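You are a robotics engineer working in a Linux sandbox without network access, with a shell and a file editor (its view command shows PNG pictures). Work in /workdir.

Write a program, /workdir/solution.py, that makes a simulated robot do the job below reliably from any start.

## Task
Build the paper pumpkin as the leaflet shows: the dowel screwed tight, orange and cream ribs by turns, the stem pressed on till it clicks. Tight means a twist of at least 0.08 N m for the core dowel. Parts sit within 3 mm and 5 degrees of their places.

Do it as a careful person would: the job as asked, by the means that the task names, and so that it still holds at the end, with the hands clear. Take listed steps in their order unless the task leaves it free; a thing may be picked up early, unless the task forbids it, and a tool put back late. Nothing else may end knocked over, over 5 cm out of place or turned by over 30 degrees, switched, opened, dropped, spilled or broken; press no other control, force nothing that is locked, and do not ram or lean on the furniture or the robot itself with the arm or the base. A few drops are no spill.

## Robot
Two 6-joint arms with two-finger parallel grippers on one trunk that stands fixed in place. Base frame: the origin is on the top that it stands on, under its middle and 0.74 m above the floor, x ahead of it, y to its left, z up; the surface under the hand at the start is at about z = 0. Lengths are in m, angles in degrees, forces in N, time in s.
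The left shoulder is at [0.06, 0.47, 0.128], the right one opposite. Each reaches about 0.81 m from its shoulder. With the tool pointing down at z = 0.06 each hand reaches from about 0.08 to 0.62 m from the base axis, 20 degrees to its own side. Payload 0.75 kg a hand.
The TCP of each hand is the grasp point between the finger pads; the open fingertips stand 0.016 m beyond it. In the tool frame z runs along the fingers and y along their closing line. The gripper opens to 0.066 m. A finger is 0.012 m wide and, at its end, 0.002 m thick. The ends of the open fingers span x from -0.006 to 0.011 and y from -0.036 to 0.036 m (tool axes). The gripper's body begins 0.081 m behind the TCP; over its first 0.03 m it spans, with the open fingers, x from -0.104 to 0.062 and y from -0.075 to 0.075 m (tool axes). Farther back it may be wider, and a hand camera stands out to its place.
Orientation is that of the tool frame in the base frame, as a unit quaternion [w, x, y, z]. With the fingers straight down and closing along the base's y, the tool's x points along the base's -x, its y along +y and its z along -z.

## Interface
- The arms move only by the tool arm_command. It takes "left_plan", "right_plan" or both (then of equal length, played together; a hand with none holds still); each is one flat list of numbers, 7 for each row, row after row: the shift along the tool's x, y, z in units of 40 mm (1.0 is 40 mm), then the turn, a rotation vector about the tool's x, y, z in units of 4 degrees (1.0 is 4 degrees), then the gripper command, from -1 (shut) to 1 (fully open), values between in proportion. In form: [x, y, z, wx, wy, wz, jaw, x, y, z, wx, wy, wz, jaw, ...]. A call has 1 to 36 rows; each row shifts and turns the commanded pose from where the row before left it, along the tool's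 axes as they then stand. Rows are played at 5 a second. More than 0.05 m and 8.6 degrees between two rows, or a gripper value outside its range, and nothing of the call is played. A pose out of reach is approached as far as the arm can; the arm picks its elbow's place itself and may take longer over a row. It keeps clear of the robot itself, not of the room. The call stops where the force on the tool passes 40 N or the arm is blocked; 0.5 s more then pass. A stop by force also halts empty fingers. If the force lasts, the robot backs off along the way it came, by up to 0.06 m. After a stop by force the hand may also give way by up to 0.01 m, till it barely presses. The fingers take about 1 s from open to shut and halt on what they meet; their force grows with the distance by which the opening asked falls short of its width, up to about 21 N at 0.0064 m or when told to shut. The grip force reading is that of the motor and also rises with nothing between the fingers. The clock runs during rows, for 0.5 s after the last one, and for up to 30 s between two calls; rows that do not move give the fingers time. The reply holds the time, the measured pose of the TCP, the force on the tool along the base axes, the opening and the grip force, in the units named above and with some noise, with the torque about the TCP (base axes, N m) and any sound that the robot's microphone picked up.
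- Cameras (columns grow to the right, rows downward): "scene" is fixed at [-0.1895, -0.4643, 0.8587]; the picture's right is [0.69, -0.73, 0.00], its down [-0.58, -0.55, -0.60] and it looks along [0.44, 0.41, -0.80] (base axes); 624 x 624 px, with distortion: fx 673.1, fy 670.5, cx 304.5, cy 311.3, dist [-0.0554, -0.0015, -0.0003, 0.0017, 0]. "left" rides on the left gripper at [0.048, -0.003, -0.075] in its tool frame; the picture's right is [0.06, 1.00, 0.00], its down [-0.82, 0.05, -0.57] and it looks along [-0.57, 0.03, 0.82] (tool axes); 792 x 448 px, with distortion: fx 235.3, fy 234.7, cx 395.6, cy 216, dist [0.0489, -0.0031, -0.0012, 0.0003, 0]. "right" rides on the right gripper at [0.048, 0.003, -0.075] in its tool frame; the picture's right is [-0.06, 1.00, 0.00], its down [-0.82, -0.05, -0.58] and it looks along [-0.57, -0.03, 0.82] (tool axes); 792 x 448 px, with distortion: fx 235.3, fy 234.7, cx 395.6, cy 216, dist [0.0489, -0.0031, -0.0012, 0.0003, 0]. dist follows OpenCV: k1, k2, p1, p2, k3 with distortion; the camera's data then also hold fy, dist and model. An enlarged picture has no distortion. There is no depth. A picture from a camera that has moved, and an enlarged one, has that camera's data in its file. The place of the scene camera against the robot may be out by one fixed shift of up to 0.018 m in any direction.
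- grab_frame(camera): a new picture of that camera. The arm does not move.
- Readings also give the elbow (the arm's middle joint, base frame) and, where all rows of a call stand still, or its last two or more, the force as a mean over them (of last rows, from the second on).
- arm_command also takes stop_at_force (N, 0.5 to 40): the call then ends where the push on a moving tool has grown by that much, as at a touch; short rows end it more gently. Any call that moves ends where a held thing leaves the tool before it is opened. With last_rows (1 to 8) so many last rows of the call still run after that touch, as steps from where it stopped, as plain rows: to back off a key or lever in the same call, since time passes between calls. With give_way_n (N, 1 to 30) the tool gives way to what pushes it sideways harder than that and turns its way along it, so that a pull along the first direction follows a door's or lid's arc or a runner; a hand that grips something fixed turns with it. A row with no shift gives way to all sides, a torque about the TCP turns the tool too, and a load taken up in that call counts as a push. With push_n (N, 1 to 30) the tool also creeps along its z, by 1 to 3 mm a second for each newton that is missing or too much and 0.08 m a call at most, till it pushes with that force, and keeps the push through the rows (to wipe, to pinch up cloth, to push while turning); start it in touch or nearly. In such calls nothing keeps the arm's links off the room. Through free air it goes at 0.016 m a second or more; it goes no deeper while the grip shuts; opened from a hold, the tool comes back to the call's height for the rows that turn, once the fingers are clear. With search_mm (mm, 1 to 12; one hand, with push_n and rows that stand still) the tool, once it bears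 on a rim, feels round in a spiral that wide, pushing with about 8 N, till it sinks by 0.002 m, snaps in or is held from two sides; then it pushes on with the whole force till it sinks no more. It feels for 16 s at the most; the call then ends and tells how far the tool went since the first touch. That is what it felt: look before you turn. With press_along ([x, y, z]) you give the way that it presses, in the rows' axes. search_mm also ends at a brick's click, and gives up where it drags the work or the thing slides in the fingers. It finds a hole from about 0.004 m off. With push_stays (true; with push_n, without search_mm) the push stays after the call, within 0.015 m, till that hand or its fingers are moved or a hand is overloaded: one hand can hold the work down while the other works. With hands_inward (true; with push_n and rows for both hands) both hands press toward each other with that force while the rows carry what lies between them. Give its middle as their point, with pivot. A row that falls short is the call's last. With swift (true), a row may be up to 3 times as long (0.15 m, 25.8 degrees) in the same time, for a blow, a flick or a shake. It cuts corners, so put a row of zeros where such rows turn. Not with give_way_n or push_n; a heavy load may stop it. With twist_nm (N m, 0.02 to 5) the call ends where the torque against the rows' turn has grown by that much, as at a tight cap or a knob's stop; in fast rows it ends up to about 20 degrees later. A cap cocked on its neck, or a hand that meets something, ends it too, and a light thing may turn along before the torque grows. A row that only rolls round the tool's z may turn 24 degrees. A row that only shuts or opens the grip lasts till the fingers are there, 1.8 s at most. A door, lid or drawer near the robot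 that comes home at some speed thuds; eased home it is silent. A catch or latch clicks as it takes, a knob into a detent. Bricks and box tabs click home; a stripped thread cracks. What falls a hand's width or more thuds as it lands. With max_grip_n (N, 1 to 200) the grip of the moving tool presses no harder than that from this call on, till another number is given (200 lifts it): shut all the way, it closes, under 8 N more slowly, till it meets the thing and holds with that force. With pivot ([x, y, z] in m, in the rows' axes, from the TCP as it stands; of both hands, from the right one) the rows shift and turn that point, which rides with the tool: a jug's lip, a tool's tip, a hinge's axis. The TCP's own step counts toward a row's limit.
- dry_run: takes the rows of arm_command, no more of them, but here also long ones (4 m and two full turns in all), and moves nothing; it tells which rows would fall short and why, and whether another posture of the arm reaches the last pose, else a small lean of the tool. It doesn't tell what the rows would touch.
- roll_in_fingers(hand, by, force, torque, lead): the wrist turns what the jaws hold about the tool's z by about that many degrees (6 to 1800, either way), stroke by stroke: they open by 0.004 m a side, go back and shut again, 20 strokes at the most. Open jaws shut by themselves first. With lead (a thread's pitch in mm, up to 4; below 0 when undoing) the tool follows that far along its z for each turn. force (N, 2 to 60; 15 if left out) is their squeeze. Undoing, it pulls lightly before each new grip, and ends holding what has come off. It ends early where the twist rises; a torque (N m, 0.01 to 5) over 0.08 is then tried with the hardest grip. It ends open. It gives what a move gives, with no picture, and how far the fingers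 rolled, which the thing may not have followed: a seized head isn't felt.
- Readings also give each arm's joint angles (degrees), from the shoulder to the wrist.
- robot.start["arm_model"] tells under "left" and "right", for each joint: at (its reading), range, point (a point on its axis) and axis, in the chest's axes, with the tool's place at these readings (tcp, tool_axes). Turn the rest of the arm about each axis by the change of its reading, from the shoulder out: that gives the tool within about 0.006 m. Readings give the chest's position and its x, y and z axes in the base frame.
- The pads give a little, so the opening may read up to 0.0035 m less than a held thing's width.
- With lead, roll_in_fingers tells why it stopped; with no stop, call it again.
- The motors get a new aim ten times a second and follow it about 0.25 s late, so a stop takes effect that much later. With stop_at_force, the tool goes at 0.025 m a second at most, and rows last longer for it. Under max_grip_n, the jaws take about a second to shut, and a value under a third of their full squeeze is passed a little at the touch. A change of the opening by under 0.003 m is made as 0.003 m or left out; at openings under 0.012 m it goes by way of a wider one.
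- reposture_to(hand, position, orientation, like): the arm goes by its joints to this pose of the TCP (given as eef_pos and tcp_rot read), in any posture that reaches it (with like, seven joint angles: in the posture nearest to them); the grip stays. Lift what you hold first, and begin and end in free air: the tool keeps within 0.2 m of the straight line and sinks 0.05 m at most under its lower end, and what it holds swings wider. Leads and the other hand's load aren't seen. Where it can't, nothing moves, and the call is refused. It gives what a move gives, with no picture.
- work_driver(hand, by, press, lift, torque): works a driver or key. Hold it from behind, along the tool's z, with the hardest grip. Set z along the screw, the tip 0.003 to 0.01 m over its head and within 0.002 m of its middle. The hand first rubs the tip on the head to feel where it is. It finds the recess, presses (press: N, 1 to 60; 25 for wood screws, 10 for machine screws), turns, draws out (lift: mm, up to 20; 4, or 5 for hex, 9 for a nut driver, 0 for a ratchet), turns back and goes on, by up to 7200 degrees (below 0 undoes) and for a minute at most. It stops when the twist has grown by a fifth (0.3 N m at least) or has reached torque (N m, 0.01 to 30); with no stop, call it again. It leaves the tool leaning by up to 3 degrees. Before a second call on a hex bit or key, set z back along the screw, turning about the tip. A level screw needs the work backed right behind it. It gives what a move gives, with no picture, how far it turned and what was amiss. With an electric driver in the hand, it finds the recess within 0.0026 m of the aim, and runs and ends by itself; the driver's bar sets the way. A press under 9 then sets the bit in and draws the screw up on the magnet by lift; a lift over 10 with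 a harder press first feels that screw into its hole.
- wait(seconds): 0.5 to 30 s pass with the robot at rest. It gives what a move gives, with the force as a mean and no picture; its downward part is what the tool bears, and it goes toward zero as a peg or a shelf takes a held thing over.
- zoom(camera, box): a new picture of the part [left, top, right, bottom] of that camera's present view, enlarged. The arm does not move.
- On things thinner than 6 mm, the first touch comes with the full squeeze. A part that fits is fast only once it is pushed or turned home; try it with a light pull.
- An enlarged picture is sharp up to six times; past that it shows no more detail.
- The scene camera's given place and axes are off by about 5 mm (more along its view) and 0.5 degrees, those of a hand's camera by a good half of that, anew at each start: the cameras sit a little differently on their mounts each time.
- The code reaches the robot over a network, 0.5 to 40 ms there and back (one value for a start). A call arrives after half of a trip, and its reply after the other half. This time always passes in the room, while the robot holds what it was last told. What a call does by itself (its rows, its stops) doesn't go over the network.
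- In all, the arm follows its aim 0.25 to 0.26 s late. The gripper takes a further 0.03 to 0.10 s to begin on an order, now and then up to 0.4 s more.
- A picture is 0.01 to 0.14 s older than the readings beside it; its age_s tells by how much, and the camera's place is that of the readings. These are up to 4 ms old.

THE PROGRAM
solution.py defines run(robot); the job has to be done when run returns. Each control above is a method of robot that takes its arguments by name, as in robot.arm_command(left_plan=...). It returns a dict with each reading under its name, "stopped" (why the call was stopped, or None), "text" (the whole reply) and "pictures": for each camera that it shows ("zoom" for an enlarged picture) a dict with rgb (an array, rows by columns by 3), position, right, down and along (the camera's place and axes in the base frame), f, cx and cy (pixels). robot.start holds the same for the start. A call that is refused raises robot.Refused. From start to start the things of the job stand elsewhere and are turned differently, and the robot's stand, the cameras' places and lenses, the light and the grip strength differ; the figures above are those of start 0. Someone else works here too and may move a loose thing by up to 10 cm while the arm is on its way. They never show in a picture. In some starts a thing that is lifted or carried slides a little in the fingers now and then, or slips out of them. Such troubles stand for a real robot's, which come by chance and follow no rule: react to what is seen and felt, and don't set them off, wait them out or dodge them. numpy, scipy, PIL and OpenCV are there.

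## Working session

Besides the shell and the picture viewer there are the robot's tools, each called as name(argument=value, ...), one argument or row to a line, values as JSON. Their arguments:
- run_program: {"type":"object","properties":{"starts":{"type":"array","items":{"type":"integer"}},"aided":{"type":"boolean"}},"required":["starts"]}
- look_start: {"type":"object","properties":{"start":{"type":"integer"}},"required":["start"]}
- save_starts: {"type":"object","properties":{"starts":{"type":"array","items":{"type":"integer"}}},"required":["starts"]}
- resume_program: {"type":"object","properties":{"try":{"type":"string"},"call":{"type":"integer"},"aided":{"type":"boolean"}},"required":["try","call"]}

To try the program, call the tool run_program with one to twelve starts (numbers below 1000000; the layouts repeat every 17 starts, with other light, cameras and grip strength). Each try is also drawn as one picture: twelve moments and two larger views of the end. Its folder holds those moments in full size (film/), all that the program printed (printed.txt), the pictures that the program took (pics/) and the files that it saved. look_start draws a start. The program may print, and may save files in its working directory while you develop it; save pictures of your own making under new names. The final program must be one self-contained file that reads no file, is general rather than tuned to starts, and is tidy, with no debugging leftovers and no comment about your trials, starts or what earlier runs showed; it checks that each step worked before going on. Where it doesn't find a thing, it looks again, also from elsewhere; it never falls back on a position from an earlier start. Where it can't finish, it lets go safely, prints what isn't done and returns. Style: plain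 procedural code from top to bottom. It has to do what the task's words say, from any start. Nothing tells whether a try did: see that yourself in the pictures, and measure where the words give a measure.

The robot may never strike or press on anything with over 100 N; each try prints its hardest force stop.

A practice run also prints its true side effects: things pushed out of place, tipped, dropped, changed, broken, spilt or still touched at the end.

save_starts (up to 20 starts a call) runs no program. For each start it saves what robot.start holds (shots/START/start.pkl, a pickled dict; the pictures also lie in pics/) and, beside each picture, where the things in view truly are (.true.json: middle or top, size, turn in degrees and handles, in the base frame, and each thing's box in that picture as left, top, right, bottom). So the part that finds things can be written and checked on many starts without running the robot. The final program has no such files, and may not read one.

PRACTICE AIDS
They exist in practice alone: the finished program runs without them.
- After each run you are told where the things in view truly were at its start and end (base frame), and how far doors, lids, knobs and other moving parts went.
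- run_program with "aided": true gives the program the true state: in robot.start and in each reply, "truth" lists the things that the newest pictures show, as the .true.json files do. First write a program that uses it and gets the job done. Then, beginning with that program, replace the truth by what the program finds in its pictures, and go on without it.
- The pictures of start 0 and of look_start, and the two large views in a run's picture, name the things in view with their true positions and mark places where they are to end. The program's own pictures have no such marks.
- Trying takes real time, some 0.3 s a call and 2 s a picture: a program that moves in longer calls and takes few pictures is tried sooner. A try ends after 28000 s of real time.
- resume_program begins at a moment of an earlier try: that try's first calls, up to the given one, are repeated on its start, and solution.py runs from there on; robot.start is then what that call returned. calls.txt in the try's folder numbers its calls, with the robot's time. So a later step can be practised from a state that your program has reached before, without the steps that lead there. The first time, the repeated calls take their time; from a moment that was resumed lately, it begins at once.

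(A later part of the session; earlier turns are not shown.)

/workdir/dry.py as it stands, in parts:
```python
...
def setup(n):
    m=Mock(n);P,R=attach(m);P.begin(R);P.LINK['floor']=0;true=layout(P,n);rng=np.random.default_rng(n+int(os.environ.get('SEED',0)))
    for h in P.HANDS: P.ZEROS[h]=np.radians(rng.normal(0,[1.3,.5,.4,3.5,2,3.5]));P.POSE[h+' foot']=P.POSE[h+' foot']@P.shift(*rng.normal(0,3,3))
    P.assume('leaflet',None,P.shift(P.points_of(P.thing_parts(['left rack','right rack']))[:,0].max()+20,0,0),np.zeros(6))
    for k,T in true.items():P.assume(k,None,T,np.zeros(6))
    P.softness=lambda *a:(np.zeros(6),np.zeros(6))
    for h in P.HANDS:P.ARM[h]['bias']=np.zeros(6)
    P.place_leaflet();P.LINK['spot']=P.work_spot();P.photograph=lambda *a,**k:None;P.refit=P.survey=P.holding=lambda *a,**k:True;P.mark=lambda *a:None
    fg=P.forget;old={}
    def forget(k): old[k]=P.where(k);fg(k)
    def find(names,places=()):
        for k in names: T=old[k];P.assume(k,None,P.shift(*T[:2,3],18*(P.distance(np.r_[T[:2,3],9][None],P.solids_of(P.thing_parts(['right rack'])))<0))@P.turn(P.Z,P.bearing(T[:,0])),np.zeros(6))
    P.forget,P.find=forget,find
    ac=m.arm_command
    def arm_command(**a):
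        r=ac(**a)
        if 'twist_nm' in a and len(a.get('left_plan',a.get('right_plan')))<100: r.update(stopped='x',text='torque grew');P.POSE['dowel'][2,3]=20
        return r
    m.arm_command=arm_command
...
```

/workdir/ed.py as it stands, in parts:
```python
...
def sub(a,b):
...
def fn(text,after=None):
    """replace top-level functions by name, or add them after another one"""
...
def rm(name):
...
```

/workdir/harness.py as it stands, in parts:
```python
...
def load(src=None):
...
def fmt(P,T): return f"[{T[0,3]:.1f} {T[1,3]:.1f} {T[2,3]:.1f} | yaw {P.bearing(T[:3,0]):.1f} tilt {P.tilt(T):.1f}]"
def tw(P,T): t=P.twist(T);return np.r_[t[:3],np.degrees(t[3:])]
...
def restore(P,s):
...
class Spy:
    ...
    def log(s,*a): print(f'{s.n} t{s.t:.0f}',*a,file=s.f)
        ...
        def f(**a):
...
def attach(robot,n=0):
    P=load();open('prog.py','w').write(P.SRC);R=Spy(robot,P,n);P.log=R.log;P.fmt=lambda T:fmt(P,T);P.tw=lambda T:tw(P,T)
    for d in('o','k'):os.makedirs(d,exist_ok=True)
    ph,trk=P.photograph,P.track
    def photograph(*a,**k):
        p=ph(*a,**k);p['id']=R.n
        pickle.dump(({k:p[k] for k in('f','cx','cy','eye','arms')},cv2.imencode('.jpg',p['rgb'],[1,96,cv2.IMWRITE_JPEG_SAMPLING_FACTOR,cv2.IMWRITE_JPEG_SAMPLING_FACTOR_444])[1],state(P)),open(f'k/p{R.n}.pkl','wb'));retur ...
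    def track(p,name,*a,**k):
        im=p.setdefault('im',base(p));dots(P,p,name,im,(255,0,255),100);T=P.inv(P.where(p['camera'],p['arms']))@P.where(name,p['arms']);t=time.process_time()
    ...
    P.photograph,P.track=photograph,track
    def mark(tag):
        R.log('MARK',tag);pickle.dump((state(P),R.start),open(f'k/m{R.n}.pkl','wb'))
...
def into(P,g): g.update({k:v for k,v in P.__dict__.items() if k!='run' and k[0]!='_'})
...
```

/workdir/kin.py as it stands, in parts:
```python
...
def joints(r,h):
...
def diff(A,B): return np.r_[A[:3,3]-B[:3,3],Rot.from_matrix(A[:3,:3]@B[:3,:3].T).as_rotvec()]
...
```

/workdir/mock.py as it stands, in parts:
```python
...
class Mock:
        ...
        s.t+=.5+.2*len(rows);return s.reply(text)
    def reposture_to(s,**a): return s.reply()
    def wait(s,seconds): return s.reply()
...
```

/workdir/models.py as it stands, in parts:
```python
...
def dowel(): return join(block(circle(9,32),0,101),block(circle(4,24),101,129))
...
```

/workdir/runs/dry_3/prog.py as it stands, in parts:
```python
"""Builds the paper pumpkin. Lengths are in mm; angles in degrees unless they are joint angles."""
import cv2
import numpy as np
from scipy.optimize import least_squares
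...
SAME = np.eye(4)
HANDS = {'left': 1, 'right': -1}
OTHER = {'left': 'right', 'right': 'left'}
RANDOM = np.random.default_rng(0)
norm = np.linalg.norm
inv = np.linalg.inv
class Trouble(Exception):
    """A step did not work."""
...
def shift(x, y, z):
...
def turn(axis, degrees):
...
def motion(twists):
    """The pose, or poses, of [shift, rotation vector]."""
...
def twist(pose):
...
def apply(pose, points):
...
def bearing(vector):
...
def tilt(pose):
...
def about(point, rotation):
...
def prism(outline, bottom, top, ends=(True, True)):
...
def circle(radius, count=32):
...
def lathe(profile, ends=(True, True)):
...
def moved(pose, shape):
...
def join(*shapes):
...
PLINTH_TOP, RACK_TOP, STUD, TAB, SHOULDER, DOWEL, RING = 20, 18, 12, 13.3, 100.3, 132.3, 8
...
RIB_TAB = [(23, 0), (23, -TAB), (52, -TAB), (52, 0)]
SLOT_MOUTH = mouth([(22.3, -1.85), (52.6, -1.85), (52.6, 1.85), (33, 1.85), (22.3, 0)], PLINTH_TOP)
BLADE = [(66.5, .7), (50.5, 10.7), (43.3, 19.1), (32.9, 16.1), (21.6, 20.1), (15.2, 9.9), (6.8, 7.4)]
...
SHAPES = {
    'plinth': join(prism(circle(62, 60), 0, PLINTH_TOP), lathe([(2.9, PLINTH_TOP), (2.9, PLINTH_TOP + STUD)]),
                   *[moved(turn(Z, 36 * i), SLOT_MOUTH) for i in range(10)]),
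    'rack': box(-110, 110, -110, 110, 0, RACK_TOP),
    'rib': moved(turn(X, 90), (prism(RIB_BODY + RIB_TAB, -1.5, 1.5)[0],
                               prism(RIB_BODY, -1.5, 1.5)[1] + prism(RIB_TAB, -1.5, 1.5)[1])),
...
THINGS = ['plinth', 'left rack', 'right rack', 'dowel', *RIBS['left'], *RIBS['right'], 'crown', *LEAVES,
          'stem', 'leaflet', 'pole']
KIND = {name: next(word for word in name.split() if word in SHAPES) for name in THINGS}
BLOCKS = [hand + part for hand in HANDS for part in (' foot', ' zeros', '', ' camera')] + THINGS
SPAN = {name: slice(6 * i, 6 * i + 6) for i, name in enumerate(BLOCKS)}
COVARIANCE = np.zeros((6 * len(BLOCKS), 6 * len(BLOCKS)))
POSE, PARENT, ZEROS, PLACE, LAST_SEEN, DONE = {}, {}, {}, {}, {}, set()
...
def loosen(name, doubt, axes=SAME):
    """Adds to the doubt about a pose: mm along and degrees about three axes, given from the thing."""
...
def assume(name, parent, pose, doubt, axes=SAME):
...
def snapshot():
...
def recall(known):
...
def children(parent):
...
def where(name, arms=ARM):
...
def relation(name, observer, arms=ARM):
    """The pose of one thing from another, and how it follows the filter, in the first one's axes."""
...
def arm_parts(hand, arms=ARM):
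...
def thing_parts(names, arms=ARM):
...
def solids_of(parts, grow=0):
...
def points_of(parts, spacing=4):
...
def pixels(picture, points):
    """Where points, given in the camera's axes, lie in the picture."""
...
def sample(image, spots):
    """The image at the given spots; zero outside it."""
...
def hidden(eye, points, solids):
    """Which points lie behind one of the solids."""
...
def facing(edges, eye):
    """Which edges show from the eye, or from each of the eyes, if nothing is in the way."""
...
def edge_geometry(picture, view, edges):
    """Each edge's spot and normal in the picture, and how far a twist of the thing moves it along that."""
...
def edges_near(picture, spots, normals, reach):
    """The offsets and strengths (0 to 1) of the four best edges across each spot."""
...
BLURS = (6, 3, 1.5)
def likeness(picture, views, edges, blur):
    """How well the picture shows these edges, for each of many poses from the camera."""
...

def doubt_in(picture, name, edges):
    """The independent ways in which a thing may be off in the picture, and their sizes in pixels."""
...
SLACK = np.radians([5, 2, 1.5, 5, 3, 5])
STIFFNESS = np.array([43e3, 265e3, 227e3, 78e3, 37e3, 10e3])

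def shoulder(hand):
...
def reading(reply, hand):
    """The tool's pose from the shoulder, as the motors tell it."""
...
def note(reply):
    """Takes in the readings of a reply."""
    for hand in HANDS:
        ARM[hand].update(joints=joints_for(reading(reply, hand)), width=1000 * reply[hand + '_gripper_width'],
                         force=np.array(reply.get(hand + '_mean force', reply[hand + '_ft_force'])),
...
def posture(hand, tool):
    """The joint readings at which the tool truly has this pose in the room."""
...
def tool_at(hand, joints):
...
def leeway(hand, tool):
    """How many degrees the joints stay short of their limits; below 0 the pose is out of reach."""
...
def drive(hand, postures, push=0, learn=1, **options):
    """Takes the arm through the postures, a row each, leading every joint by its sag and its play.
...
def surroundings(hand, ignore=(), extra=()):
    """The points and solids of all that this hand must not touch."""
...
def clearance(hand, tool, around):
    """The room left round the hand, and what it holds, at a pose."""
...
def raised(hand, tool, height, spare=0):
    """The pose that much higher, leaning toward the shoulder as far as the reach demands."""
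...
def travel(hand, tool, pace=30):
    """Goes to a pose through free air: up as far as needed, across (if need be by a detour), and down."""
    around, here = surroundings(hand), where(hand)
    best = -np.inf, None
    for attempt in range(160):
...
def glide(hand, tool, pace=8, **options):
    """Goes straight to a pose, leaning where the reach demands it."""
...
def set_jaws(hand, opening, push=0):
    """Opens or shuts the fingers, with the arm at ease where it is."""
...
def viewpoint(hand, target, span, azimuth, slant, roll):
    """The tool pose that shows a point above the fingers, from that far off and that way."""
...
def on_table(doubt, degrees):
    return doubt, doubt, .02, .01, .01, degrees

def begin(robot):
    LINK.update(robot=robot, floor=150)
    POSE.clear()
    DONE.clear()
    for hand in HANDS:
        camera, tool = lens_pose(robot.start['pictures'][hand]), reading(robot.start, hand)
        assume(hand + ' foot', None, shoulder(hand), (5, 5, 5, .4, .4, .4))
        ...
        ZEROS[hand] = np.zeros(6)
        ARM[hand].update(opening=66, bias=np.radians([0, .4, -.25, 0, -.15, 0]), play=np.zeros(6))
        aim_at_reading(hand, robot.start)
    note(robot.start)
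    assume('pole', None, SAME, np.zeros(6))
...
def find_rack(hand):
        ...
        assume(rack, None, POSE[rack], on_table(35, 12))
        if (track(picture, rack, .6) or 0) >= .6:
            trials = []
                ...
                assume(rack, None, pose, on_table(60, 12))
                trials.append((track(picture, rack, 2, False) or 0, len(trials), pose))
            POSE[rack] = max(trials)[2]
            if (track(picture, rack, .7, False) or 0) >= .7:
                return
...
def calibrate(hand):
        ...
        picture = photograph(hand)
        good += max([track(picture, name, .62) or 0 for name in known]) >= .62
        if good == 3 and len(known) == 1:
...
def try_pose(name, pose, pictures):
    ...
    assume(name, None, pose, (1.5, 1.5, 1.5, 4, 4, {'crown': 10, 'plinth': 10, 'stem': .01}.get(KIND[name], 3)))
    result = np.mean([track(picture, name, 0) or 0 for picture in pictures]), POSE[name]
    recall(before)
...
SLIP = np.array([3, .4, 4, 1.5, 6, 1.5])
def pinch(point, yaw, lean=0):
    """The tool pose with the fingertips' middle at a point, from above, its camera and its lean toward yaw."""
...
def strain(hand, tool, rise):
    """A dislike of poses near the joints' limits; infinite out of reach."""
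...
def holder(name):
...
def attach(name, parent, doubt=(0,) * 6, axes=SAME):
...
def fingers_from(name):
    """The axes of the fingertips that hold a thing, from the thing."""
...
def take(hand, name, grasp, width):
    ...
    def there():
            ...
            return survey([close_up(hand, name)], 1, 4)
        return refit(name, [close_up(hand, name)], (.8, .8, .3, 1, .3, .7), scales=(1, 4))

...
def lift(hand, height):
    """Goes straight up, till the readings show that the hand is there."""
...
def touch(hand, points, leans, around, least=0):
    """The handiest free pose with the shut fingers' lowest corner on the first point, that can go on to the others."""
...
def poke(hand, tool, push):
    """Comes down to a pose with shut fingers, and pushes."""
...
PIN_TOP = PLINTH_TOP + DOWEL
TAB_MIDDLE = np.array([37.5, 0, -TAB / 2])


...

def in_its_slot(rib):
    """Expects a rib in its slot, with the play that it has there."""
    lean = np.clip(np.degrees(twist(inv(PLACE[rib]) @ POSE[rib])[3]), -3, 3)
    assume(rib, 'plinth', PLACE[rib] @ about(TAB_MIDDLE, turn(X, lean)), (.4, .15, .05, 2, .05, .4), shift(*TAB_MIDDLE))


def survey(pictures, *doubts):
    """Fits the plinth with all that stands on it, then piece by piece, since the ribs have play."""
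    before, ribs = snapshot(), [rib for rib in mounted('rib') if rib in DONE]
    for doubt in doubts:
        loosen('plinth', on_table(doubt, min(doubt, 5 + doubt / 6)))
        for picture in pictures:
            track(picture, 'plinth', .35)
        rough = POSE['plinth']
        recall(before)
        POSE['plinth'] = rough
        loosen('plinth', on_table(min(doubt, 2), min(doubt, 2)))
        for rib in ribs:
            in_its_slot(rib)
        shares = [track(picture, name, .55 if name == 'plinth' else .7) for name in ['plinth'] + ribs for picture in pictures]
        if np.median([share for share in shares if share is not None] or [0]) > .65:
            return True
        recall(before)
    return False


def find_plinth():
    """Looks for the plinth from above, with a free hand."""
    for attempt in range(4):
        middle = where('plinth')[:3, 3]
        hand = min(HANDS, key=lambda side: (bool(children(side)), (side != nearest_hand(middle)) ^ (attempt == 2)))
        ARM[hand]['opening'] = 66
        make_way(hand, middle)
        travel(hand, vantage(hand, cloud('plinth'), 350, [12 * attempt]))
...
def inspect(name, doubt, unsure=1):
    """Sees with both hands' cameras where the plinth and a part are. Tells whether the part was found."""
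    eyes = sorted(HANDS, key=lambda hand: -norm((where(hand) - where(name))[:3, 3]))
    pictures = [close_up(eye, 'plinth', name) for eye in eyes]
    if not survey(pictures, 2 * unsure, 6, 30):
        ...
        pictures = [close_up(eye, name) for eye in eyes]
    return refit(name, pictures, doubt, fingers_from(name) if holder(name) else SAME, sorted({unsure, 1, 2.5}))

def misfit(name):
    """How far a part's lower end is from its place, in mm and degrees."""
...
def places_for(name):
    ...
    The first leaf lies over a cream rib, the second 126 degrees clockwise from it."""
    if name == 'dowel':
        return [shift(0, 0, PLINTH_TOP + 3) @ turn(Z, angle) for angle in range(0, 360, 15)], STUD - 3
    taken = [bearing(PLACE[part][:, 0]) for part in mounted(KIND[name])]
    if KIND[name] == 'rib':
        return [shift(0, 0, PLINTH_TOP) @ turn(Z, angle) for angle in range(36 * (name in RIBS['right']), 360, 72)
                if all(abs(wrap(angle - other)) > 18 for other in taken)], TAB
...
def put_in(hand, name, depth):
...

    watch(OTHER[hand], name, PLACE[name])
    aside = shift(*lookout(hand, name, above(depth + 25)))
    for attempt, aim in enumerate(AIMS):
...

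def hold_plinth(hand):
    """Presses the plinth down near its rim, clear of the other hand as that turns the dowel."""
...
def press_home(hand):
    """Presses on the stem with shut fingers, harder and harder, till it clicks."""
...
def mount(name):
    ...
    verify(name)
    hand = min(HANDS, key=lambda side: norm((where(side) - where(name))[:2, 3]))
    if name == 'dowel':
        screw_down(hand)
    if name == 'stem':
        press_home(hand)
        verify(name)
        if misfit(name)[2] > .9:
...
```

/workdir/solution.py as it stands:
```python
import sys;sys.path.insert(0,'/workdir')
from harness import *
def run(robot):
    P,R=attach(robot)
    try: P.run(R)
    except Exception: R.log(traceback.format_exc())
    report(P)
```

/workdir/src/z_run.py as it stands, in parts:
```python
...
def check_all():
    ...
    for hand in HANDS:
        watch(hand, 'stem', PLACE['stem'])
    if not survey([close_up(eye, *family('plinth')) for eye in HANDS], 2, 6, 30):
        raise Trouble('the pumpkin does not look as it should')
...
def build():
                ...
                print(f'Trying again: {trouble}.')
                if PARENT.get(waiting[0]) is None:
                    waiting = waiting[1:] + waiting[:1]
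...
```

```bash
cd /workdir && cat > an32.py <<'EOF'
from harness import *
P=load();into(P,globals())
run,name=sys.argv[1:3];a,b=map(int,sys.argv[3:5]);ref=None;last=0
for n in sorted(int(f.split('/p')[-1][:-4]) for f in glob.glob(f'runs/{run}/k/p*.pkl')):
    if a<=n<=b and n!=last+1:
        restore(P,pickle.load(open(f'runs/{run}/k/p{n}.pkl','rb'))[2]);ref=POSE[name] if ref is None else ref
        print(n,tw(P,inv(ref@shift(37,0,-13))@POSE[name]@shift(37,0,-13)).round(1),fmt(P,POSE['plinth']),round(bearing(PLACE[name][:,0])))
    last=n
EOF
python3 an32.py 040_start1 'cream rib 1' 372 448 | tr -s ' '
```

```text
375 [0. 0. 0. 0. 0. 0.] [215.0 -4.1 0.4 | yaw -2.7 tilt 0.0] -36
381 [-0.2 -0.3 0.2 -0.1 0. -0.3] [214.5 -4.1 0.4 | yaw -2.9 tilt 0.0] -36
387 [ 0.2 -0.2 -0. -0.1 -0.2 -0.3] [215.2 -4.1 0.4 | yaw -2.9 tilt 0.0] -36
390 [-1.3 -0.1 0.7 -0.2 0.6 0.7] [214.9 -3.9 0.4 | yaw -2.8 tilt 0.0] -36
396 [-0.2 -0.2 0.3 -0.1 0. 0.2] [214.8 -4.2 0.4 | yaw -2.8 tilt 0.0] -36
402 [ 1.1 -0.4 0.2 -0.2 -0.7 -0.3] [214.9 -4.0 0.4 | yaw -2.9 tilt 0.0] -36
408 [ 1.5 -0.5 0.3 -0.2 -1. -0.3] [214.9 -4.2 0.3 | yaw -3.0 tilt 0.0] -36
411 [-0.6 -0.2 0.3 -0.1 -0.1 0.3] [214.7 -3.7 0.4 | yaw -3.2 tilt 0.0] -36
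417 [ 0.9 -0.2 0.3 -0.1 -0.7 -0.1] [214.8 -3.9 0.4 | yaw -2.9 tilt 0.0] -36
423 [ 0.8 -0.5 0.4 -0.2 -0.6 -0.2] [215.0 -4.1 0.3 | yaw -2.8 tilt 0.0] -36
431 [ 1.7 -0.7 0.3 -0.3 -1.2 -0.3] [214.9 -3.9 0.0 | yaw -3.1 tilt 0.0] -36
435 [ 1.7 -0.7 0.3 -0.3 -1.2 -0.3] [215.1 -3.8 -0.0 | yaw -2.9 tilt 0.0] 180
438 [ 2.1 -1.6 -0.2 -0.8 -1.4 -0.8] [215.5 -3.9 0.0 | yaw -3.0 tilt 0.0] 180
443 [ 1.8 -1.6 0.1 -0.8 -1.1 -0.8] [215.7 -4.1 0.0 | yaw -2.9 tilt 0.0] 180
447 [ 42.9 -1.2 100.1 179.3 -1.1 -0.1] [215.7 -4.0 0.0 | yaw -2.8 tilt 0.0] 180
```

```bash
cd /workdir && for s in 0 3 7; do python3 lg.py 040_start$s | grep -E "stroke|stop at|torque \[|hold|press|snap|drag|FINAL" | sed -E 's/stroke \[[^ ]+ [^ ]+ ([^ ]+)[^]]*\]/gap \1/; s/ tilt 0..//' | cut -c1-100; done; grep -h "RESULT leaf" runs/040_start[137]/log.txt | tr -s ' '
```

```text
137 hold [53 17 123 81 37 89] 47.0
143 gap 23.2 [214.6 3.5 0.0 | yaw 2.5] [-2.1 -3.3 17.9]
150 gap 22.7 [212.5 7.3 0.0 | yaw 4.1] [-0.2 -0.9 15.7]
158 gap 21.9 [211.9 8.4 0.0 | yaw 4.1] [-0.5 -0.3 15.5]
166 gap 21.1 [211.3 9.1 0.0 | yaw 4.1] [-0.1 -0.2 16.1]
170 stop at 46.4 [-0.2 -0.1 -0.1] [-3.1 9.4 -0.2]
171 torque [12 3 13] [-0.5 2.1 1.1]
174 gap 20.7 [211.7 9.3 0.0 | yaw 17.7] [-0.4 0.2 0.0]
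177 stop at -115.6 [-0.2 -0.1 -0.0] [-2.9 8.8 -0.5]
178 torque [4 -3 6] [-1 2.4 -1]
181 gap 20.4 [208.6 11.5 0.0 | yaw 29.7] [0.0 -0.2 0.0]
655 press 10 [4.2 13.6 9.8] [1.2 -0.5 0.0] [0.3 -0.2]
656 press 14 [4.3 14.1 12.3] [1.6 -1.1 -0.1] [0.3 -0.2]
657 TEXT arm_command heard: snap
657 press 18 [-4.3 -16.3 11.6] [1.6 0.6 -1.0] [0.3 -0.0]
124 hold [89 18 120 -72 41 -29] 47.0
130 gap 23.1 [215.4 -1.4 0.0 | yaw 5.9] [-0.4 -3.5 17.8]
137 gap 22.6 [216.4 0.9 0.0 | yaw 6.2] [0.3 -0.9 16.5]
145 gap 21.9 [216.4 2.1 0.0 | yaw 6.8] [0.1 -0.1 17.1]
153 gap 21.0 [215.9 3.3 0.0 | yaw 7.3] [0 -0.3 17.2]
157 stop at 66.6 [0.1 0.0 -0.1] [0.7 -2.6 1]
158 torque [-18 -11 17] [0.3 3.8 -0.3]
161 gap 20.4 [216.7 5.9 0.0 | yaw -5.2] [-0.6 1.4 0.0]
465 drag leaf 1 [182.9 -359.1 7.7] [-0.2 0.9 0] [41 4 135 1 71 5]
479 drag leaf 1 [180.5 -351.7 7.2] [-0.2 0.9 0] [43 4 134 2 72 6]
624 press 10 [-0.5 -2.4 10.4] [0.4 -0.1 0.3] [0.3 0.0]
625 press 14 [-0.4 -3.3 12.6] [2.0 -1.7 -0.4] [0.2 -0.2]
626 TEXT arm_command heard: snap
626 press 18 [1 -3 18.1] [1.7 -1.7 -0.9] [0.3 -0.5]
659 FINAL [-0.7 -0.1 -0.0 -0.0 -0 -0.3] [-0.4 0.0 -0.0 0.1 -0.0 0.5] [-0.5 0.3 -0.0 3.2 0 -0.1] [-0.
119 hold [44 36 97 64 71 -85] 61.0
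125 gap 23.4 [215.2 -3.9 0.0 | yaw -31.3] [-6.5 -6 18.8]
132 gap 22.9 [215.6 -2.9 0.0 | yaw -31.0] [-3.0 -2.6 18.1]
140 gap 22.0 [214.9 -2.8 0.0 | yaw -30.3] [-1.2 -0.3 17.1]
148 gap 21.0 [215.0 -2.0 0.0 | yaw -30.6] [-1.5 0.2 17.3]
152 stop at 75.5 [0.2 0.1 -0.1] [0.8 -2.5 2.9]
153 torque [32 -1 13] [4.1 -12 2.9]
156 gap 20.5 [213.5 -2.8 0.0 | yaw -14.4] [-0.9 -0.8 0.0]
605 press 10 [-3.9 -13.7 4.1] [0.3 -1.0 -0.0] [0.2 -0.1]
606 press 14 [-1.9 -2.8 12.2] [-0 -0.7 -0.1] [0.0 -0.1]
607 TEXT arm_command heard: snap
607 press 18 [2.4 3.1 18.5] [0.1 -0.8 -1.0] [-0.0 -0.0]
625 FINAL [-0.5 0.0 -0.0 0.1 -0.0 -0.2] [-0.7 0.3 0.0 3.1 -0.0 0.2] [-0.4 0.0 -0.0 0.0 -0.0 0.2] [-0
662 t1028 RESULT leaf 1 [-0.46 -0.07 1.98 -1.23 6.33 1.51]
694 t1065 RESULT leaf 2 [-0.18 -0.03 0.37 -0.07 6.29 0.68]
744 t1124 RESULT leaf 1 [-0.08 0.51 -0.61 -0.13 0.11 0.57]
748 t1124 RESULT leaf 2 [-0.33 0.26 -0.27 -0.56 2.14 0.41]
536 t838 RESULT leaf 1 [-0.24 -0.39 0.39 -1.34 5.98 -2.14]
580 t884 RESULT leaf 2 [-0.52 -0.03 0.27 0.4 6.31 0.11]
638 t949 RESULT leaf 1 [-0.06 -0.17 -1.07 -0.01 0.03 -5.13]
642 t949 RESULT leaf 2 [-0.02 0.03 -0.44 -0.32 2.25 -0.99]
653 t970 RESULT leaf 1 [-0.18 -0.12 -0.42 0.22 0.09 -1.81]
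657 t970 RESULT leaf 2 [ 0.14 0.11 -0.33 -0.71 2.29 1.04]
492 t752 RESULT leaf 1 [-0.05 -0.51 0.22 -0.84 5.91 -0.12]
535 t798 RESULT leaf 2 [0. 0.49 0.61 0.59 6.27 0.25]
619 t887 RESULT leaf 1 [-0.31 -0.56 -0.86 -0.14 0.02 -0.23]
623 t887 RESULT leaf 2 [-0.41 -0.45 -0.25 -0.13 2.1 0.85]
```

```bash
cd /workdir && cp -r src src_old4 && python3 - <<'EOF'
from ed import *
fn('''
def edges_of(name, whole):
    """A thing's edges, but for those that a part covers; the whole of it includes what stands on it."""
    edges = SHAPES[KIND[name]][0]
    standing = [child for child in children(name) if KIND[child] in ('rib', 'dowel')]
    for child in standing:
        planes = SHAPES[KIND[child]][1][0] @ inv(POSE[child])
        edges = edges[(edges[:, :3] @ planes[:, :3].T + planes[:, 3]).max(1) > 1.2]
    return np.vstack([edges] + [moved(POSE[child], SHAPES[KIND[child]])[0] for child in standing
                                if whole or KIND[name] == 'rack'])


def outline_in(picture, name, most=400, whole=False):
    """The edges of a thing that should show in the picture, evenly spaced."""
    arms = picture['arms']
    camera, pose = where(picture['camera'], arms), where(name, arms)
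    edges = edges_of(name, whole)
    edges = edges[facing(edges, (inv(pose) @ camera)[:3, 3])]
    spots, ends = (pixels(picture, apply(inv(camera) @ pose, edges[:, :3] + k * edges[:, 3:6])) for k in (0, 1))
    lengths = np.cumsum(norm(ends - spots, axis=1) * (sample(picture['free'], spots) > .9))
    edges = edges[np.diff(lengths // max(3, lengths[-1] / most), prepend=0) > 0]
    solids = solids_of(thing_parts(THINGS[:-2], arms), -.2)
    solids += solids_of(arm_parts(OTHER[picture['eye']], arms), 1)
    return edges[~hidden(camera[:3, 3], apply(pose, edges[:, :3]), solids)]


def correct(before, change, matches, width):
    """Moves all poses, from what was known before, to fit the matched edges that lie within about this width.

    Gives the whole change, and the share of the edges that fitted."""
    poses, zeros, prior = before
    weight, pull, fitting = 0 * prior, 0 * change, []
    for picture, name, matched, rows, offsets, strengths in matches:
        view, follows = relation(name, picture['camera'], picture['arms'])
        misses = offsets + (rows @ twist(inv(view) @ matched))[:, None]
        trust = strengths / (1 + (misses / width) ** 2) ** 2
        chosen, noise = (np.arange(len(rows)), trust.argmax(1)), np.hypot(.5, .12 * norm(rows[:, :3], axis=1))
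        weights = trust[chosen] / noise ** 2 / (1 + trust[chosen].sum() / 60)
        weight += follows.T @ (rows.T * weights @ rows) @ follows
        pull += follows.T @ (rows.T @ (weights * misses[chosen]))
        fitting += list((abs(misses[chosen]) < 2 * noise) & (strengths[chosen] > .1))
    posterior = np.linalg.solve(np.eye(len(prior)) + prior @ weight, prior)
    COVARIANCE[:] = (posterior + posterior.T) / 2
    change = COVARIANCE @ (pull + weight @ change)
    for name, step in zip(BLOCKS, motion(change.reshape(-1, 6))):
        if name in poses:
            POSE[name] = poses[name] @ step
    for hand in HANDS:
        ZEROS[hand] = zeros[hand] + change[SPAN[hand + ' zeros']]
    return change, sum(fitting) / max(len(fitting), 30)


def fit(names, pictures, searched):
    """Fits things to all the pictures at once, after searching some of them. Gives the share of the edges found."""
    before, change, matches = snapshot(), np.zeros(len(COVARIANCE)), []
    for name, picture in product(names, searched):
        edges = outline_in(picture, name, whole=True)
        found = search(picture, name, edges) if len(edges) >= 30 else None
        if found is not None:
            ones = np.ones((len(edges), 1))
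            matches.append((picture, name, found, edge_geometry(picture, found, edges)[2], 0 * ones, ones / len(edges)))
            for _ in range(3):
                change, _ = correct(before, change, matches, np.inf)
    for reach in (7, 4, 3):
        matches = []
        for name, picture in product(names, pictures):
            edges, view = outline_in(picture, name), relation(name, picture['camera'], picture['arms'])[0]
            if len(edges) >= 10:
                spots, normals, rows = edge_geometry(picture, view, edges)
                matches.append((picture, name, view, rows, *edges_near(picture, spots, normals, reach)))
        for width in (.8, .55, .4):
            change, share = correct(before, change, matches, width * reach)
    return share


def track(picture, name, needed, roam=True):
    """Fits a thing to one picture, and keeps the result if the share of edges found is at least the needed one."""
    before = snapshot()
    share = fit([name], [picture], [picture] * roam)
    if share < needed:
        recall(before)
    return share


def search(picture, name, edges):
    """The likeliest pose from the camera among those that the doubt allows; None if there is hardly any doubt."""
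    view, follows = relation(name, picture['camera'], picture['arms'])
    root = np.linalg.cholesky(follows @ COVARIANCE @ follows.T + 1e-9 * np.eye(6))
    _, sizes, ways = np.linalg.svd(edge_geometry(picture, view, edges)[2] @ root, full_matrices=False)
    ways, sizes, edges = root @ ways.T, sizes / np.sqrt(len(edges)) + 1e-6, edges[::len(edges) // 120 + 1]
    if sizes[0] < 1.5:
        return None

    def merit(draws, blur):
        likes = [likeness(picture, view @ motion(part @ ways.T), edges, blur)
                 for part in np.array_split(draws, len(draws) // 1000 + 1)]
        oddness = (draws ** 2).sum(1)
        return np.concatenate(likes) - .003 * oddness - .02 * np.maximum(oddness - 12, 0)

    draws = RANDOM.normal(0, 1.2, (int(np.clip(150 * np.maximum(sizes / 3, 1).prod(), 300, 80000)), 6))
    draws *= np.minimum(sizes, 1)
    draws[0] = 0
    best = draws[np.argsort(-merit(draws, BLURS[0]))[:10 + len(draws) // 600]]
    for blur in np.repeat(BLURS, 3):
        draws = best[:, None] + RANDOM.normal(size=(len(best), 20, 6)) * .5 * np.minimum(np.minimum(sizes, 1), blur / sizes)
        draws[:, 0] = best
        merits = merit(draws.reshape(-1, 6), blur).reshape(len(best), -1)
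        best = draws[np.arange(len(best)), merits.argmax(1)]
    return view @ motion(ways @ best[merits.max(1).argmax()])
''')
rm('doubt_in')
sub("import cv2\n","from itertools import product\n\nimport cv2\n")
sub("return doubt, doubt, .02, .01, .01, degrees","return doubt, doubt, 0, 0, 0, degrees")
sub("(track(picture, rack, .6) or 0) >= .6","track(picture, rack, .6) >= .6")
sub("track(picture, rack, 2, False) or 0,","track(picture, rack, 2, False),")
sub("(track(picture, rack, .7, False) or 0) >= .7","track(picture, rack, .7, False) >= .7")
sub("track(picture, name, .62) or 0 for","track(picture, name, .62) for")
sub("result = np.mean([track(picture, name, 0) or 0 for picture in pictures]), POSE[name]","result = fit([name], pictures, pictures), POSE[name]")
rm('in_its_slot');rm('survey');rm('refit')
fn('''
def in_its_slot(rib):
    """Expects a rib in its slot of the plinth, with the play that it has there."""
    lean = np.clip(np.degrees(twist(inv(PLACE[rib]) @ POSE[rib])[3]), -3, 3)
    assume(rib, 'plinth', PLACE[rib] @ about(TAB_MIDDLE, turn(X, lean)), (.4, .15, .05, 1.5, .05, .4), shift(*TAB_MIDDLE))


def refit(name, pictures, doubt, scales, axes=SAME):
    """Fits a thing that may have moved by some times this doubt, the least first. Tells whether it was found.

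    The plinth is fitted together with the dowel and the ribs that are on it."""
    before, best = snapshot(), (0, None)
    pieces = [name] + [child for child in children(name) if child in DONE and KIND[child] in ('rib', 'dowel')]
    for level, scale in enumerate(scales):
        for searched in [[], pictures, pictures[::-1]][level > 0:len(pictures) + 1]:
            loosen(name, np.minimum(np.multiply(doubt, scale), np.repeat([200, 12], 3)), axes)
            for rib in [piece for piece in pieces[1:] if KIND[piece] == 'rib']:
                in_its_slot(rib)
            share = fit(pieces, pictures, searched)
            best = (share, snapshot()) if share > best[0] + .01 else best
            recall(before)
            if best[0] > .86:
                break
        if best[0] > .78:
            break
    if best[0] > .62:
        recall(best[1])
    return best[0] > .62


def survey(pictures, *doubts):
    return refit('plinth', pictures, on_table(1, 1), doubts)
''',after='track')
sub("TAB_MIDDLE = np.array([37.5, 0, -TAB / 2])\n","")
sub("SLOT_MOUTH = ","TAB_MIDDLE = np.array([37.5, 0, -TAB / 2])\nSLOT_MOUTH = ")
sub("(.8, .8, .3, 1, .3, .7), scales=(1, 4))","(.8, .8, .3, 1, .3, .7), (1, 4))")
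sub("return refit(name, pictures, doubt, fingers_from(name) if holder(name) else SAME, sorted({unsure, 1, 2.5}))","return refit(name, pictures, doubt, sorted({unsure, 1, 2.5}), fingers_from(name) if holder(name) else SAME)")
s=open('harness.py').read()
a=s.index("    def track(p,name");b=s.index("    def mark(tag)")
s=s[:a]+'''    def fit(names,pics,searched):
        p,name=pics[0],names[0];T=P.POSE[name];t=time.process_time();q=trk(names,pics,searched)
        R.log('track',p['id'],p['eye'],name,f'{q:.2f}',len(searched),tw(P,P.inv(T)@P.POSE[name]),f'{time.process_time()-t:.1f}s');return q
    P.photograph,P.fit=photograph,fit
'''+s[b:]
s=s.replace("P.photograph,P.track\n","P.photograph,P.fit\n").replace("for d in('o','k')","for d in('k',)")
open('harness.py','w').write(s)
EOF
cat > an33.py <<'EOF'
# replay surveys with perturbed plinth priors
from harness import *
P=load();into(P,globals());rng=np.random.default_rng(1);f0=P.fit;S=[]
P.fit=lambda *a:(S.append(f0(*a)),S[-1])[1]
for run in sys.argv[1:]:
    ids=sorted({int(m[1]) for l in open(f'runs/{run}/log.txt') if (m:=__import__('re').match(r'\d+ t\d+ track (\d+) \w+ plinth',l))})
    pairs=[(a,a+1) for a in ids if a+1 in ids and a>100]
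    bad=[];T=[];Q=[];E=[]
    for a,b in pairs[::5]+[p for p in pairs if p[0] in(268,666)]:
        pics=[picture(P,run,b),picture(P,run,a)][::-1];s0=snapshot();res=[]
        for k in range(3):
            recall(s0);S.clear()
            if k: POSE['plinth']=POSE['plinth']@shift(*rng.normal(0,2*k,2),0)@turn(Z,rng.normal(0,2*k))
            t=time.process_time();ok=survey(pics,2,6,30)
            if not k:T.append(time.process_time()-t);Q.append((S[0],max(S)))
            res.append((ok,inv(where(pics[1]['eye']))@POSE['plinth'],max(S)))
        e=max(np.abs(tw(P,inv(res[0][1])@r[1])).max() for r in res[1:]);E.append(e)
        if e>.6 or not all(r[0] for r in res): bad.append((a,round(float(e),1),[round(float(r[2]),2) for r in res]))
    print(run,'cpu',np.mean(T).round(1),'first/best share pct',np.percentile(Q,[0,10,50,90],axis=0).T.ravel(),'err',np.median(E).round(2),bad,flush=True)
EOF
(python3 an33.py 040_start12 040_start0 > /tmp/a 2>&1 & python3 an33.py 040_start1 040_start7 > /tmp/b 2>&1; wait; cat /tmp/a /tmp/b)
```

```text
040_start12 cpu 0.6 first/best share pct [0.65 0.72 0.85 0.91 0.84 0.84 0.88 0.94] err 0.01 []
040_start0 cpu 0.8 first/best share pct [0.28 0.81 0.88 0.91 0.83 0.85 0.89 0.92] err 0.02 []
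040_start1 cpu 1.1 first/best share pct [0.28 0.81 0.85 0.89 0.81 0.83 0.87 0.91] err 0.02 []
040_start7 cpu 0.9 first/best share pct [0.82 0.84 0.87 0.91 0.83 0.84 0.88 0.91] err 0.01 []
```

```bash
cd /workdir && cat > an34.py <<'EOF'
# replay held-part fits with simulated slips
from harness import *
P=load();into(P,globals());rng=np.random.default_rng(1);f0=P.fit;S=[]
P.fit=lambda *a:(S.append(f0(*a)),S[-1])[1]
for run in sys.argv[1:]:
    ids=sorted(int(f.split('/p')[-1][:-4]) for f in glob.glob(f'runs/{run}/k/p*.pkl'));st={}
    pairs=[(a-1,a) for a in ids if a-1 in ids and a+1 not in ids and a>100];cnt={}
    for a,b in pairs:
        restore(P,pickle.load(open(f'runs/{run}/k/p{a}.pkl','rb'))[2]);held=children('left')+children('right')
        if not held: continue
        name=held[0];cnt[name]=cnt.get(name,0)+1
        if cnt[name]>2: continue
        pics=[picture(P,run,b),picture(P,run,a)][::-1]
        if KIND[name] in('rib','dowel'):survey(pics,2,6)
        s0=snapshot();res=[];end=shift(37,0,-13) if KIND[name]=='rib' else SAME;F=fingers_from(name)
        for k in range(4):
            recall(s0);S.clear()
            if k: POSE[name]=POSE[name]@F@shift(rng.normal(0,k),0,rng.uniform(0,3*k))@turn(Y,rng.normal(0,2*k))@inv(F)
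            ok=refit(name,pics,SLIP,(1,2.5),F);res.append((ok,POSE[name]@end,max(S)))
        e=[tw(P,inv(res[0][1])@r[1])[:3] for r in res[1:]];e=np.abs(e).max(0)
        st.setdefault(name[:3],[]).append(f"{res[0][2]*100:.0f}:{e.max():.1f}"+('' if e.max()<1 else f'({a},{min(r[2] for r in res):.2f})'))
    print(run,*[k+' '+' '.join(v) for k,v in st.items()],sep='\n  ',flush=True)
EOF
(python3 an34.py 040_start3 040_start0 > /tmp/a 2>&1 & python3 an34.py 040_start1 040_start7 > /tmp/b 2>&1; wait; cat /tmp/a /tmp/b)
```

```text
040_start3
  dow 91:0.0 91:0.0
  ora 87:0.1 86:0.0 87:0.1 83:0.0 76:0.1 81:0.0 90:0.2 89:0.2 93:0.0 92:0.0
  cre 85:0.6 85:0.6 89:0.0 86:0.0 87:0.0 90:0.0 94:0.1 90:6.4(386,0.89) 95:0.1 86:0.7
  cro 96:0.0 93:0.0
  lea 95:0.0 97:0.0 96:0.0 95:0.0
  ste 90:0.1 88:0.0
040_start0
  dow 92:0.1 96:0.0
  ora 88:0.3 83:0.3 89:0.4 87:0.7 94:0.1 95:0.8 91:0.0 92:0.0 95:0.0 89:0.1
  cre 81:0.0 73:0.1 90:0.9 89:0.6 69:0.0 81:0.1 88:1.7(402,0.86) 88:0.1 94:0.1 90:0.0
  cro 92:0.0 94:0.0
  lea 94:0.0 95:0.0 92:0.0 92:0.0
  ste 92:0.0 94:0.0
040_start1
  dow 98:0.0 96:0.2
  ora 92:0.1 85:0.0 87:0.1 72:0.8 91:0.0 93:0.0 90:0.1 90:0.3 90:0.0 89:0.0
  cre 83:0.1 85:0.1 80:0.5 86:0.1 84:0.1 77:0.7 86:0.0 88:0.2 81:1.3(579,0.81) 86:0.8
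  cro 93:0.0 88:0.0
  lea 91:0.0 91:0.0 96:0.0 94:0.0
  ste 92:0.0 90:0.0
040_start7
  dow 91:0.0 92:0.1
  ora 92:0.0 88:0.0 82:0.1 76:0.0 82:0.1 82:0.0 93:0.1 93:0.0 84:0.3 85:0.0
  cre 84:1.6(284,0.82) 84:2.8(287,0.84) 86:0.1 84:0.5 88:0.1 80:0.0 89:0.1 93:0.4 80:0.0 90:0.0
  cro 92:0.0 92:0.0
  lea 85:0.0 86:0.0 90:0.0 96:0.0
  ste 92:0.0 92:0.0
```

```bash
cd /workdir && python3 - <<'EOF'
from ed import *
sub("            if best[0] > .86:\n","            if best[0] > .86 and len(pieces) > 3:\n")
sub("STIFFNESS = ","USUAL_BIAS = np.radians([0, .5, -.35, 0, -.1, 0])\nSTIFFNESS = ")
sub("ARM[hand].update(opening=66, bias=np.radians([0, .4, -.25, 0, -.15, 0]), play=np.zeros(6))\n        aim_at_reading(hand, robot.start)\n    note(robot.start)",
    "ARM[hand].update(opening=66, play=np.zeros(6))\n        aim_at_reading(hand, False)")
sub("    LINK.update(robot=robot, floor=150)\n    POSE.clear()\n    DONE.clear()\n","    LINK.update(robot=robot, floor=150)\n    POSE.clear()\n    DONE.clear()\n    note(robot.start)\n")
sub('''    """Takes in the readings of a reply."""\n''','''    """Takes in the readings of a reply."""\n    LINK['reply'] = reply\n''')
fn('''
def aim_at_reading(hand, roughly):
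    ARM[hand].update(aim=reading(LINK['reply'], hand), side=np.zeros(6), bias=USUAL_BIAS, adrift=roughly)


def rebase(hand):
    """Makes the arm aim just at where it is, since after a stop its aim is known only roughly."""
    reply = LINK['reply']
    aim = reading(reply, hand)
    try:
        note(LINK['robot'].reposture_to(hand=hand, position=reply[hand + '_eef_pos'],
                                        orientation=reply[hand + '_tcp_rot'], like=reply[hand + '_joint angles']))
    except LINK['robot'].Refused:
        return
    log('rebase', hand, np.degrees(ARM[hand]['bias']), ARM[hand]['adrift'])
    ARM[hand].update(aim=aim, side=np.zeros(6), bias=USUAL_BIAS, adrift=False)


def play(hand, steps, **options):
    """Sends steps of the aim to the robot, as rows. A stop makes both arms aim at where they are."""
    jaw = np.clip(ARM[hand]['opening'] / 33 - 1, -1, 1)
    for first in range(0, len(steps), 36):
        rows = [[*step[:3] / 40, *np.degrees(step[3:]) / 4, jaw] for step in steps[first:first + 36]]
        reply = note(LINK['robot'].arm_command(**{hand + '_plan': np.ravel(rows).tolist()}, **options))
        if reply['stopped']:
            for side in HANDS:
                aim_at_reading(side, True)
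            if 'torque grew' in reply['text']:
                break
            raise Trouble(f'the {hand} arm was stopped')
        if 'out of reach' in reply['text']:
            aim_at_reading(hand, True)
            raise Trouble(f'the {hand} arm fell short')
        if 'leant' in reply['text']:
            raise Trouble(f'the {hand} arm met something')
    return reply


def vantage(hand, points, span, slants=(0, 20, 40), dislike=lambda azimuth, slant: slant / 40, extra=()):
    """The handiest free pose from which the hand's camera sees these points."""
    target, around = (points.min(0) + points.max(0)) / 2, surroundings(hand, extra=extra)
    screens, mount = solids_of(thing_parts(THINGS) + arm_parts(OTHER[hand]), -.3), POSE[hand + ' camera']
    views = []
    for slant in slants:
        for azimuth in range(0, 360, 20) if slant else (0,):
            eye = (viewpoint(hand, target, span, azimuth, slant, 0) @ mount)[:3, 3]
            cost = dislike(azimuth, slant) + 5 * hidden(eye, points, screens).mean()
            for roll in range(0, 360, 30):
                tool = viewpoint(hand, target, span, azimuth, slant, roll)
                if leeway(hand, tool) > 3:
                    views.append((cost + .3 * abs(posture(hand, tool) - ARM[hand]['joints']).max(), len(views), tool))
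    for _, _, tool in sorted(views):
        if clearance(hand, tool, around) > 30:
            return tool
    if span > 500:
        raise Trouble(f'the {hand} hand finds no place to look from')
    return vantage(hand, points, span * 1.25, {*slants, 30, 50}, dislike, extra)


def watch(hand, name, slants=(45, 55, 65)):
    """Brings an idle hand to where it sees the plinth, and a part over its place, from the side."""
    plinth, side = where('plinth'), HANDS[hand]
    pose = plinth @ shift(0, 0, 30) @ PLACE[name]
    keep_out = [(plinth, prism(circle(165, 12), 0, 600)),
                (shift(*plinth[:3, 3]), box(-300, 400, *sorted((30 * side, -400 * side)), 0, 600))]
    points = points_of([(pose, SHAPES[KIND[name]])], 1)

    def dislike(azimuth, slant):
        edge_on = np.cos(np.radians(azimuth - bearing(pose[:, 0]))) ** 2 if KIND[name] == 'rib' else 0
        return 4 * edge_on + (70 - slant) / 30

    tool = vantage(hand, np.vstack([points[::len(points) // 30 + 1], plinth[:3, 3]]), 340, slants, dislike, keep_out)
    if abs(posture(hand, tool) - ARM[hand]['joints']).max() > .25 or ARM[hand]['opening'] < 66:
        ARM[hand]['opening'] = 66
        travel(hand, tool, 40)


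def hold_plinth(hand):
    """Sets shut fingers on the plinth's rim, clear of a hand that turns the dowel. Gives their pose."""
    sweep = lathe([(25, 95), (70, 178), (118, 205), (118, 400)])
    around = surroundings(hand, ['plinth'], [(where('plinth'), sweep)])
    rim = [apply(where('plinth') @ turn(Z, angle), [48, 0, PLINTH_TOP]) for angle in range(18, 360, 36)]
    for least in (8, 2):
        tools = [touch(hand, [point], (40, 47, 54, 61), around, least)
                 for point in sorted(rim, key=lambda point: norm(point - shoulder(hand)[:3, 3]))[:5]]
        tools = [tool for tool in tools if tool is not None]
        if tools:
            tool = min(tools, key=lambda tool: strain(hand, tool, 25))
            log('hold', np.degrees(posture(hand, tool)).round(), 180 - tilt(tool))
            poke(hand, tool, 3)
            return tool
    raise Trouble(f'the {hand} hand finds no room to hold the plinth')


def dowel_gap():
    """How far the dowel stands above the plinth."""
    assume('dowel', 'plinth', shift(0, 0, POSE['dowel'][2, 3]), np.zeros(6))
    if not inspect('dowel', (.1, .1, 1, .3, .3, 0), 2):
        raise Trouble('the dowel does not stand on the stud')
    log('stroke', tw(POSE['dowel']), fmt(where('plinth')), ARM['right']['force'])
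    return POSE['dowel'][2, 3] - PLINTH_TOP


def on_dowel(hand, roll):
    """The posture with the fingers round the dowel and the wrist at about this roll."""
    axis = shift(*where('plinth')[:2, 3], PLINTH_TOP + 79)
    postures = [posture(hand, axis @ pinch([0, 0, 0], yaw) @ shift(2, 0, 0)) for yaw in range(0, 360, 3)]
    return min(postures, key=lambda joints: abs(np.degrees(joints[5]) - roll))


def roll_to(hand, joints, step, **options):
    count = int(np.degrees(abs(joints - ARM[hand]['joints'])[5]) / step) + 2
    return drive(hand, np.linspace(ARM[hand]['joints'], joints, count + 1)[1:], **options)


def stroke(hand, rest):
    """Turns the dowel by one stroke while the other hand presses on the plinth. Tells whether the twist got tight."""
    glide(OTHER[hand], rest, push=12, learn=0)
    set_jaws(hand, 0)
    tight = bool(roll_to(hand, on_dowel(hand, 125), 8, push=2, learn=0, twist_nm=.09)['stopped'])
    if tight:
        log('stop at', np.degrees(ARM[hand]['joints'][5]), ARM[hand]['torque'] * 100, ARM[hand]['force'])
        glide(OTHER[hand], rest, push=14, learn=0)
        for opening in (0, 36):
            ARM[hand]['opening'] = opening
            play(hand, [np.radians([0, 0, 0, 0, 0, 1 if opening else 2.5])] * (5 if opening else 12))
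            log('torque', ARM[hand]['torque'] * 100, ARM[hand]['force'], ARM[hand]['width'])
    set_jaws(hand, 36)
    return tight


def screw_down(hand):
    """Screws the dowel down till it sits on the plinth and two strokes running have found it tight."""
    watch(hand, 'dowel')
    rest = hold_plinth(OTHER[hand])
    ARM[hand]['opening'], tight = 36, 0
    travel(hand, raised(hand, tool_at(hand, on_dowel(hand, -160)), 70))
    dowel_gap()
    glide(hand, tool_at(hand, on_dowel(hand, -160)))
    for _ in range(9):
        tight = (tight + 1) * stroke(hand, rest) * (dowel_gap() < 1.2)
        if tight == 2:
            break
        roll_to(hand, on_dowel(hand, -20 if tight else -160), 8)
    lift(OTHER[hand], 20)
    lift(hand, 70)
    for side in (hand, OTHER[hand]):
        watch(side, 'dowel')
    if not tight:
        raise Trouble('the dowel does not get tight')
    PLACE['dowel'] = shift(0, 0, PLINTH_TOP)
    assume('dowel', 'plinth', PLACE['dowel'], np.full(6, .05))


def verify(name):
    """Looks whether a part sits in its place, if need be from elsewhere; if not, it counts as loose again."""
    doubt = .7, .7, 1.5, 2, 3 if name in LEAVES else 1, 2 * (KIND[name] not in ('dowel', 'stem'))
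    limits = {'leaf': (3, 3, 3.5, 12, 12, 25), 'stem': (3, 3, 4.5, 9, 9, 360),
              'dowel': (3, 3, 5, 4, 4, 360)}.get(KIND[name], (3, 3, 2.6, 5, 5, 4))
    for slants in ((45, 55, 65), (25, 35), ()):
        seen = inspect(name, doubt)
        log('RESULT', name, seen, misfit(name))
        if seen and (abs(misfit(name)) < limits).all():
            return
        for hand in sorted(HANDS, key=lambda side: norm((where(side) - where(name))[:3, 3])) if slants else ():
            watch(hand, name, slants)
    DONE.discard(name)
    attach(name, None, np.full(6, .5))
    if not seen:
        forget(name)
    raise Trouble(f'the {name} does not sit in its place')
''',after='hold_plinth')
sub("    around, here = surroundings(hand), where(hand)\n","    if ARM[hand]['adrift'] or abs(ARM[hand]['bias'] - USUAL_BIAS).max() > .022:\n        rebase(hand)\n    around, here = surroundings(hand), where(hand)\n")
sub("    watch(OTHER[hand], name, PLACE[name])\n    aside","    watch(OTHER[hand], name)\n    aside")
sub("    watch(OTHER[hand], name, PLACE[name])\n    poke","    watch(OTHER[hand], name)\n    poke")
sub("            watch(hand, 'stem', PLACE['stem'])\n        for","            watch(hand, 'stem')\n        for")
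sub("watch(hand, 'stem', PLACE['stem'])\n    if","watch(hand, 'stem')\n    if")
sub("""    hand = min(HANDS, key=lambda side: norm((where(side) - where(name))[:2, 3]))
    if name == 'dowel':
        screw_down(hand)
    if name == 'stem':
        press_home(hand)
""","""    if name == 'dowel':
        screw_down('left')
    if name == 'stem':
        press_home(hands_by_nearness(name)[0])
""")
sub("sorted(HANDS, key=lambda side: norm((where(side) - where(name))[:3, 3])) if slants","hands_by_nearness(name) if slants")
sub("    eyes = sorted(HANDS, key=lambda hand: -norm((where(hand) - where(name))[:3, 3]))\n","    eyes = hands_by_nearness(name)[::-1]\n")
fn('''
def hands_by_nearness(name):
    return sorted(HANDS, key=lambda hand: norm((where(hand) - where(name))[:2, 3]))
''',after='mounted')
sub("if PARENT.get(waiting[0]) is None:","if waiting[0] not in POSE:")
EOF
sed -i "s/P.refit=P.survey=P.holding/P.refit=P.survey=P.holding/" dry.py; sed -i 's/    def reposture_to(s,\*\*a): return s.reply()/    def reposture_to(s,**a): return s.reply()/' mock.py; grep -n "USUAL\|bias" dry.py; sed -i "s/    for h in P.HANDS:P.ARM\[h\]\['bias'\]=np.zeros(6)/    P.USUAL_BIAS[:]=0/; s/<100: r.update/<200: r.update/" dry.py; (python3 dry.py 14 7 & python3 dry.py 1 12; wait)
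```

```text
24:    for h in P.HANDS:P.ARM[h]['bias']=np.zeros(6)
Trying again: the left arm fell short.
Trying again: the left arm fell short.
Trying again: the left arm fell short.
Trying again: the left arm fell short.
Trying again: the left arm fell short.
1 Trouble('the left arm fell short') ['build:1756', 'mount:1693', 'screw_down:1609', 'stroke:1596', 'set_jaws:809', 'drive:707', 'play:687']
Trying again: the left arm fell short.
Trying again: the left arm fell short.
Trying again: the left arm fell short.
Trying again: the left arm fell short.
Trying again: the left arm fell short.
14 Trouble('the left arm fell short') ['build:1756', 'mount:1693', 'screw_down:1609', 'stroke:1596', 'set_jaws:809', 'drive:707', 'play:687']
Trying again: the left arm fell short.
Trying again: the left arm fell short.
Trying again: the left arm fell short.
Trying again: the left arm fell short.
Trying again: the left arm fell short.
12 Trouble('the left arm fell short') ['build:1756', 'mount:1693', 'screw_down:1609', 'stroke:1596', 'set_jaws:809', 'drive:707', 'play:687']
Trying again: the left arm fell short.
Trying again: the left arm fell short.
Trying again: the left arm fell short.
Trying again: the left arm fell short.
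Trying again: the left arm fell short.
7 Trouble('the left arm fell short') ['build:1756', 'mount:1693', 'screw_down:1609', 'stroke:1596', 'set_jaws:809', 'drive:707', 'play:687']
```

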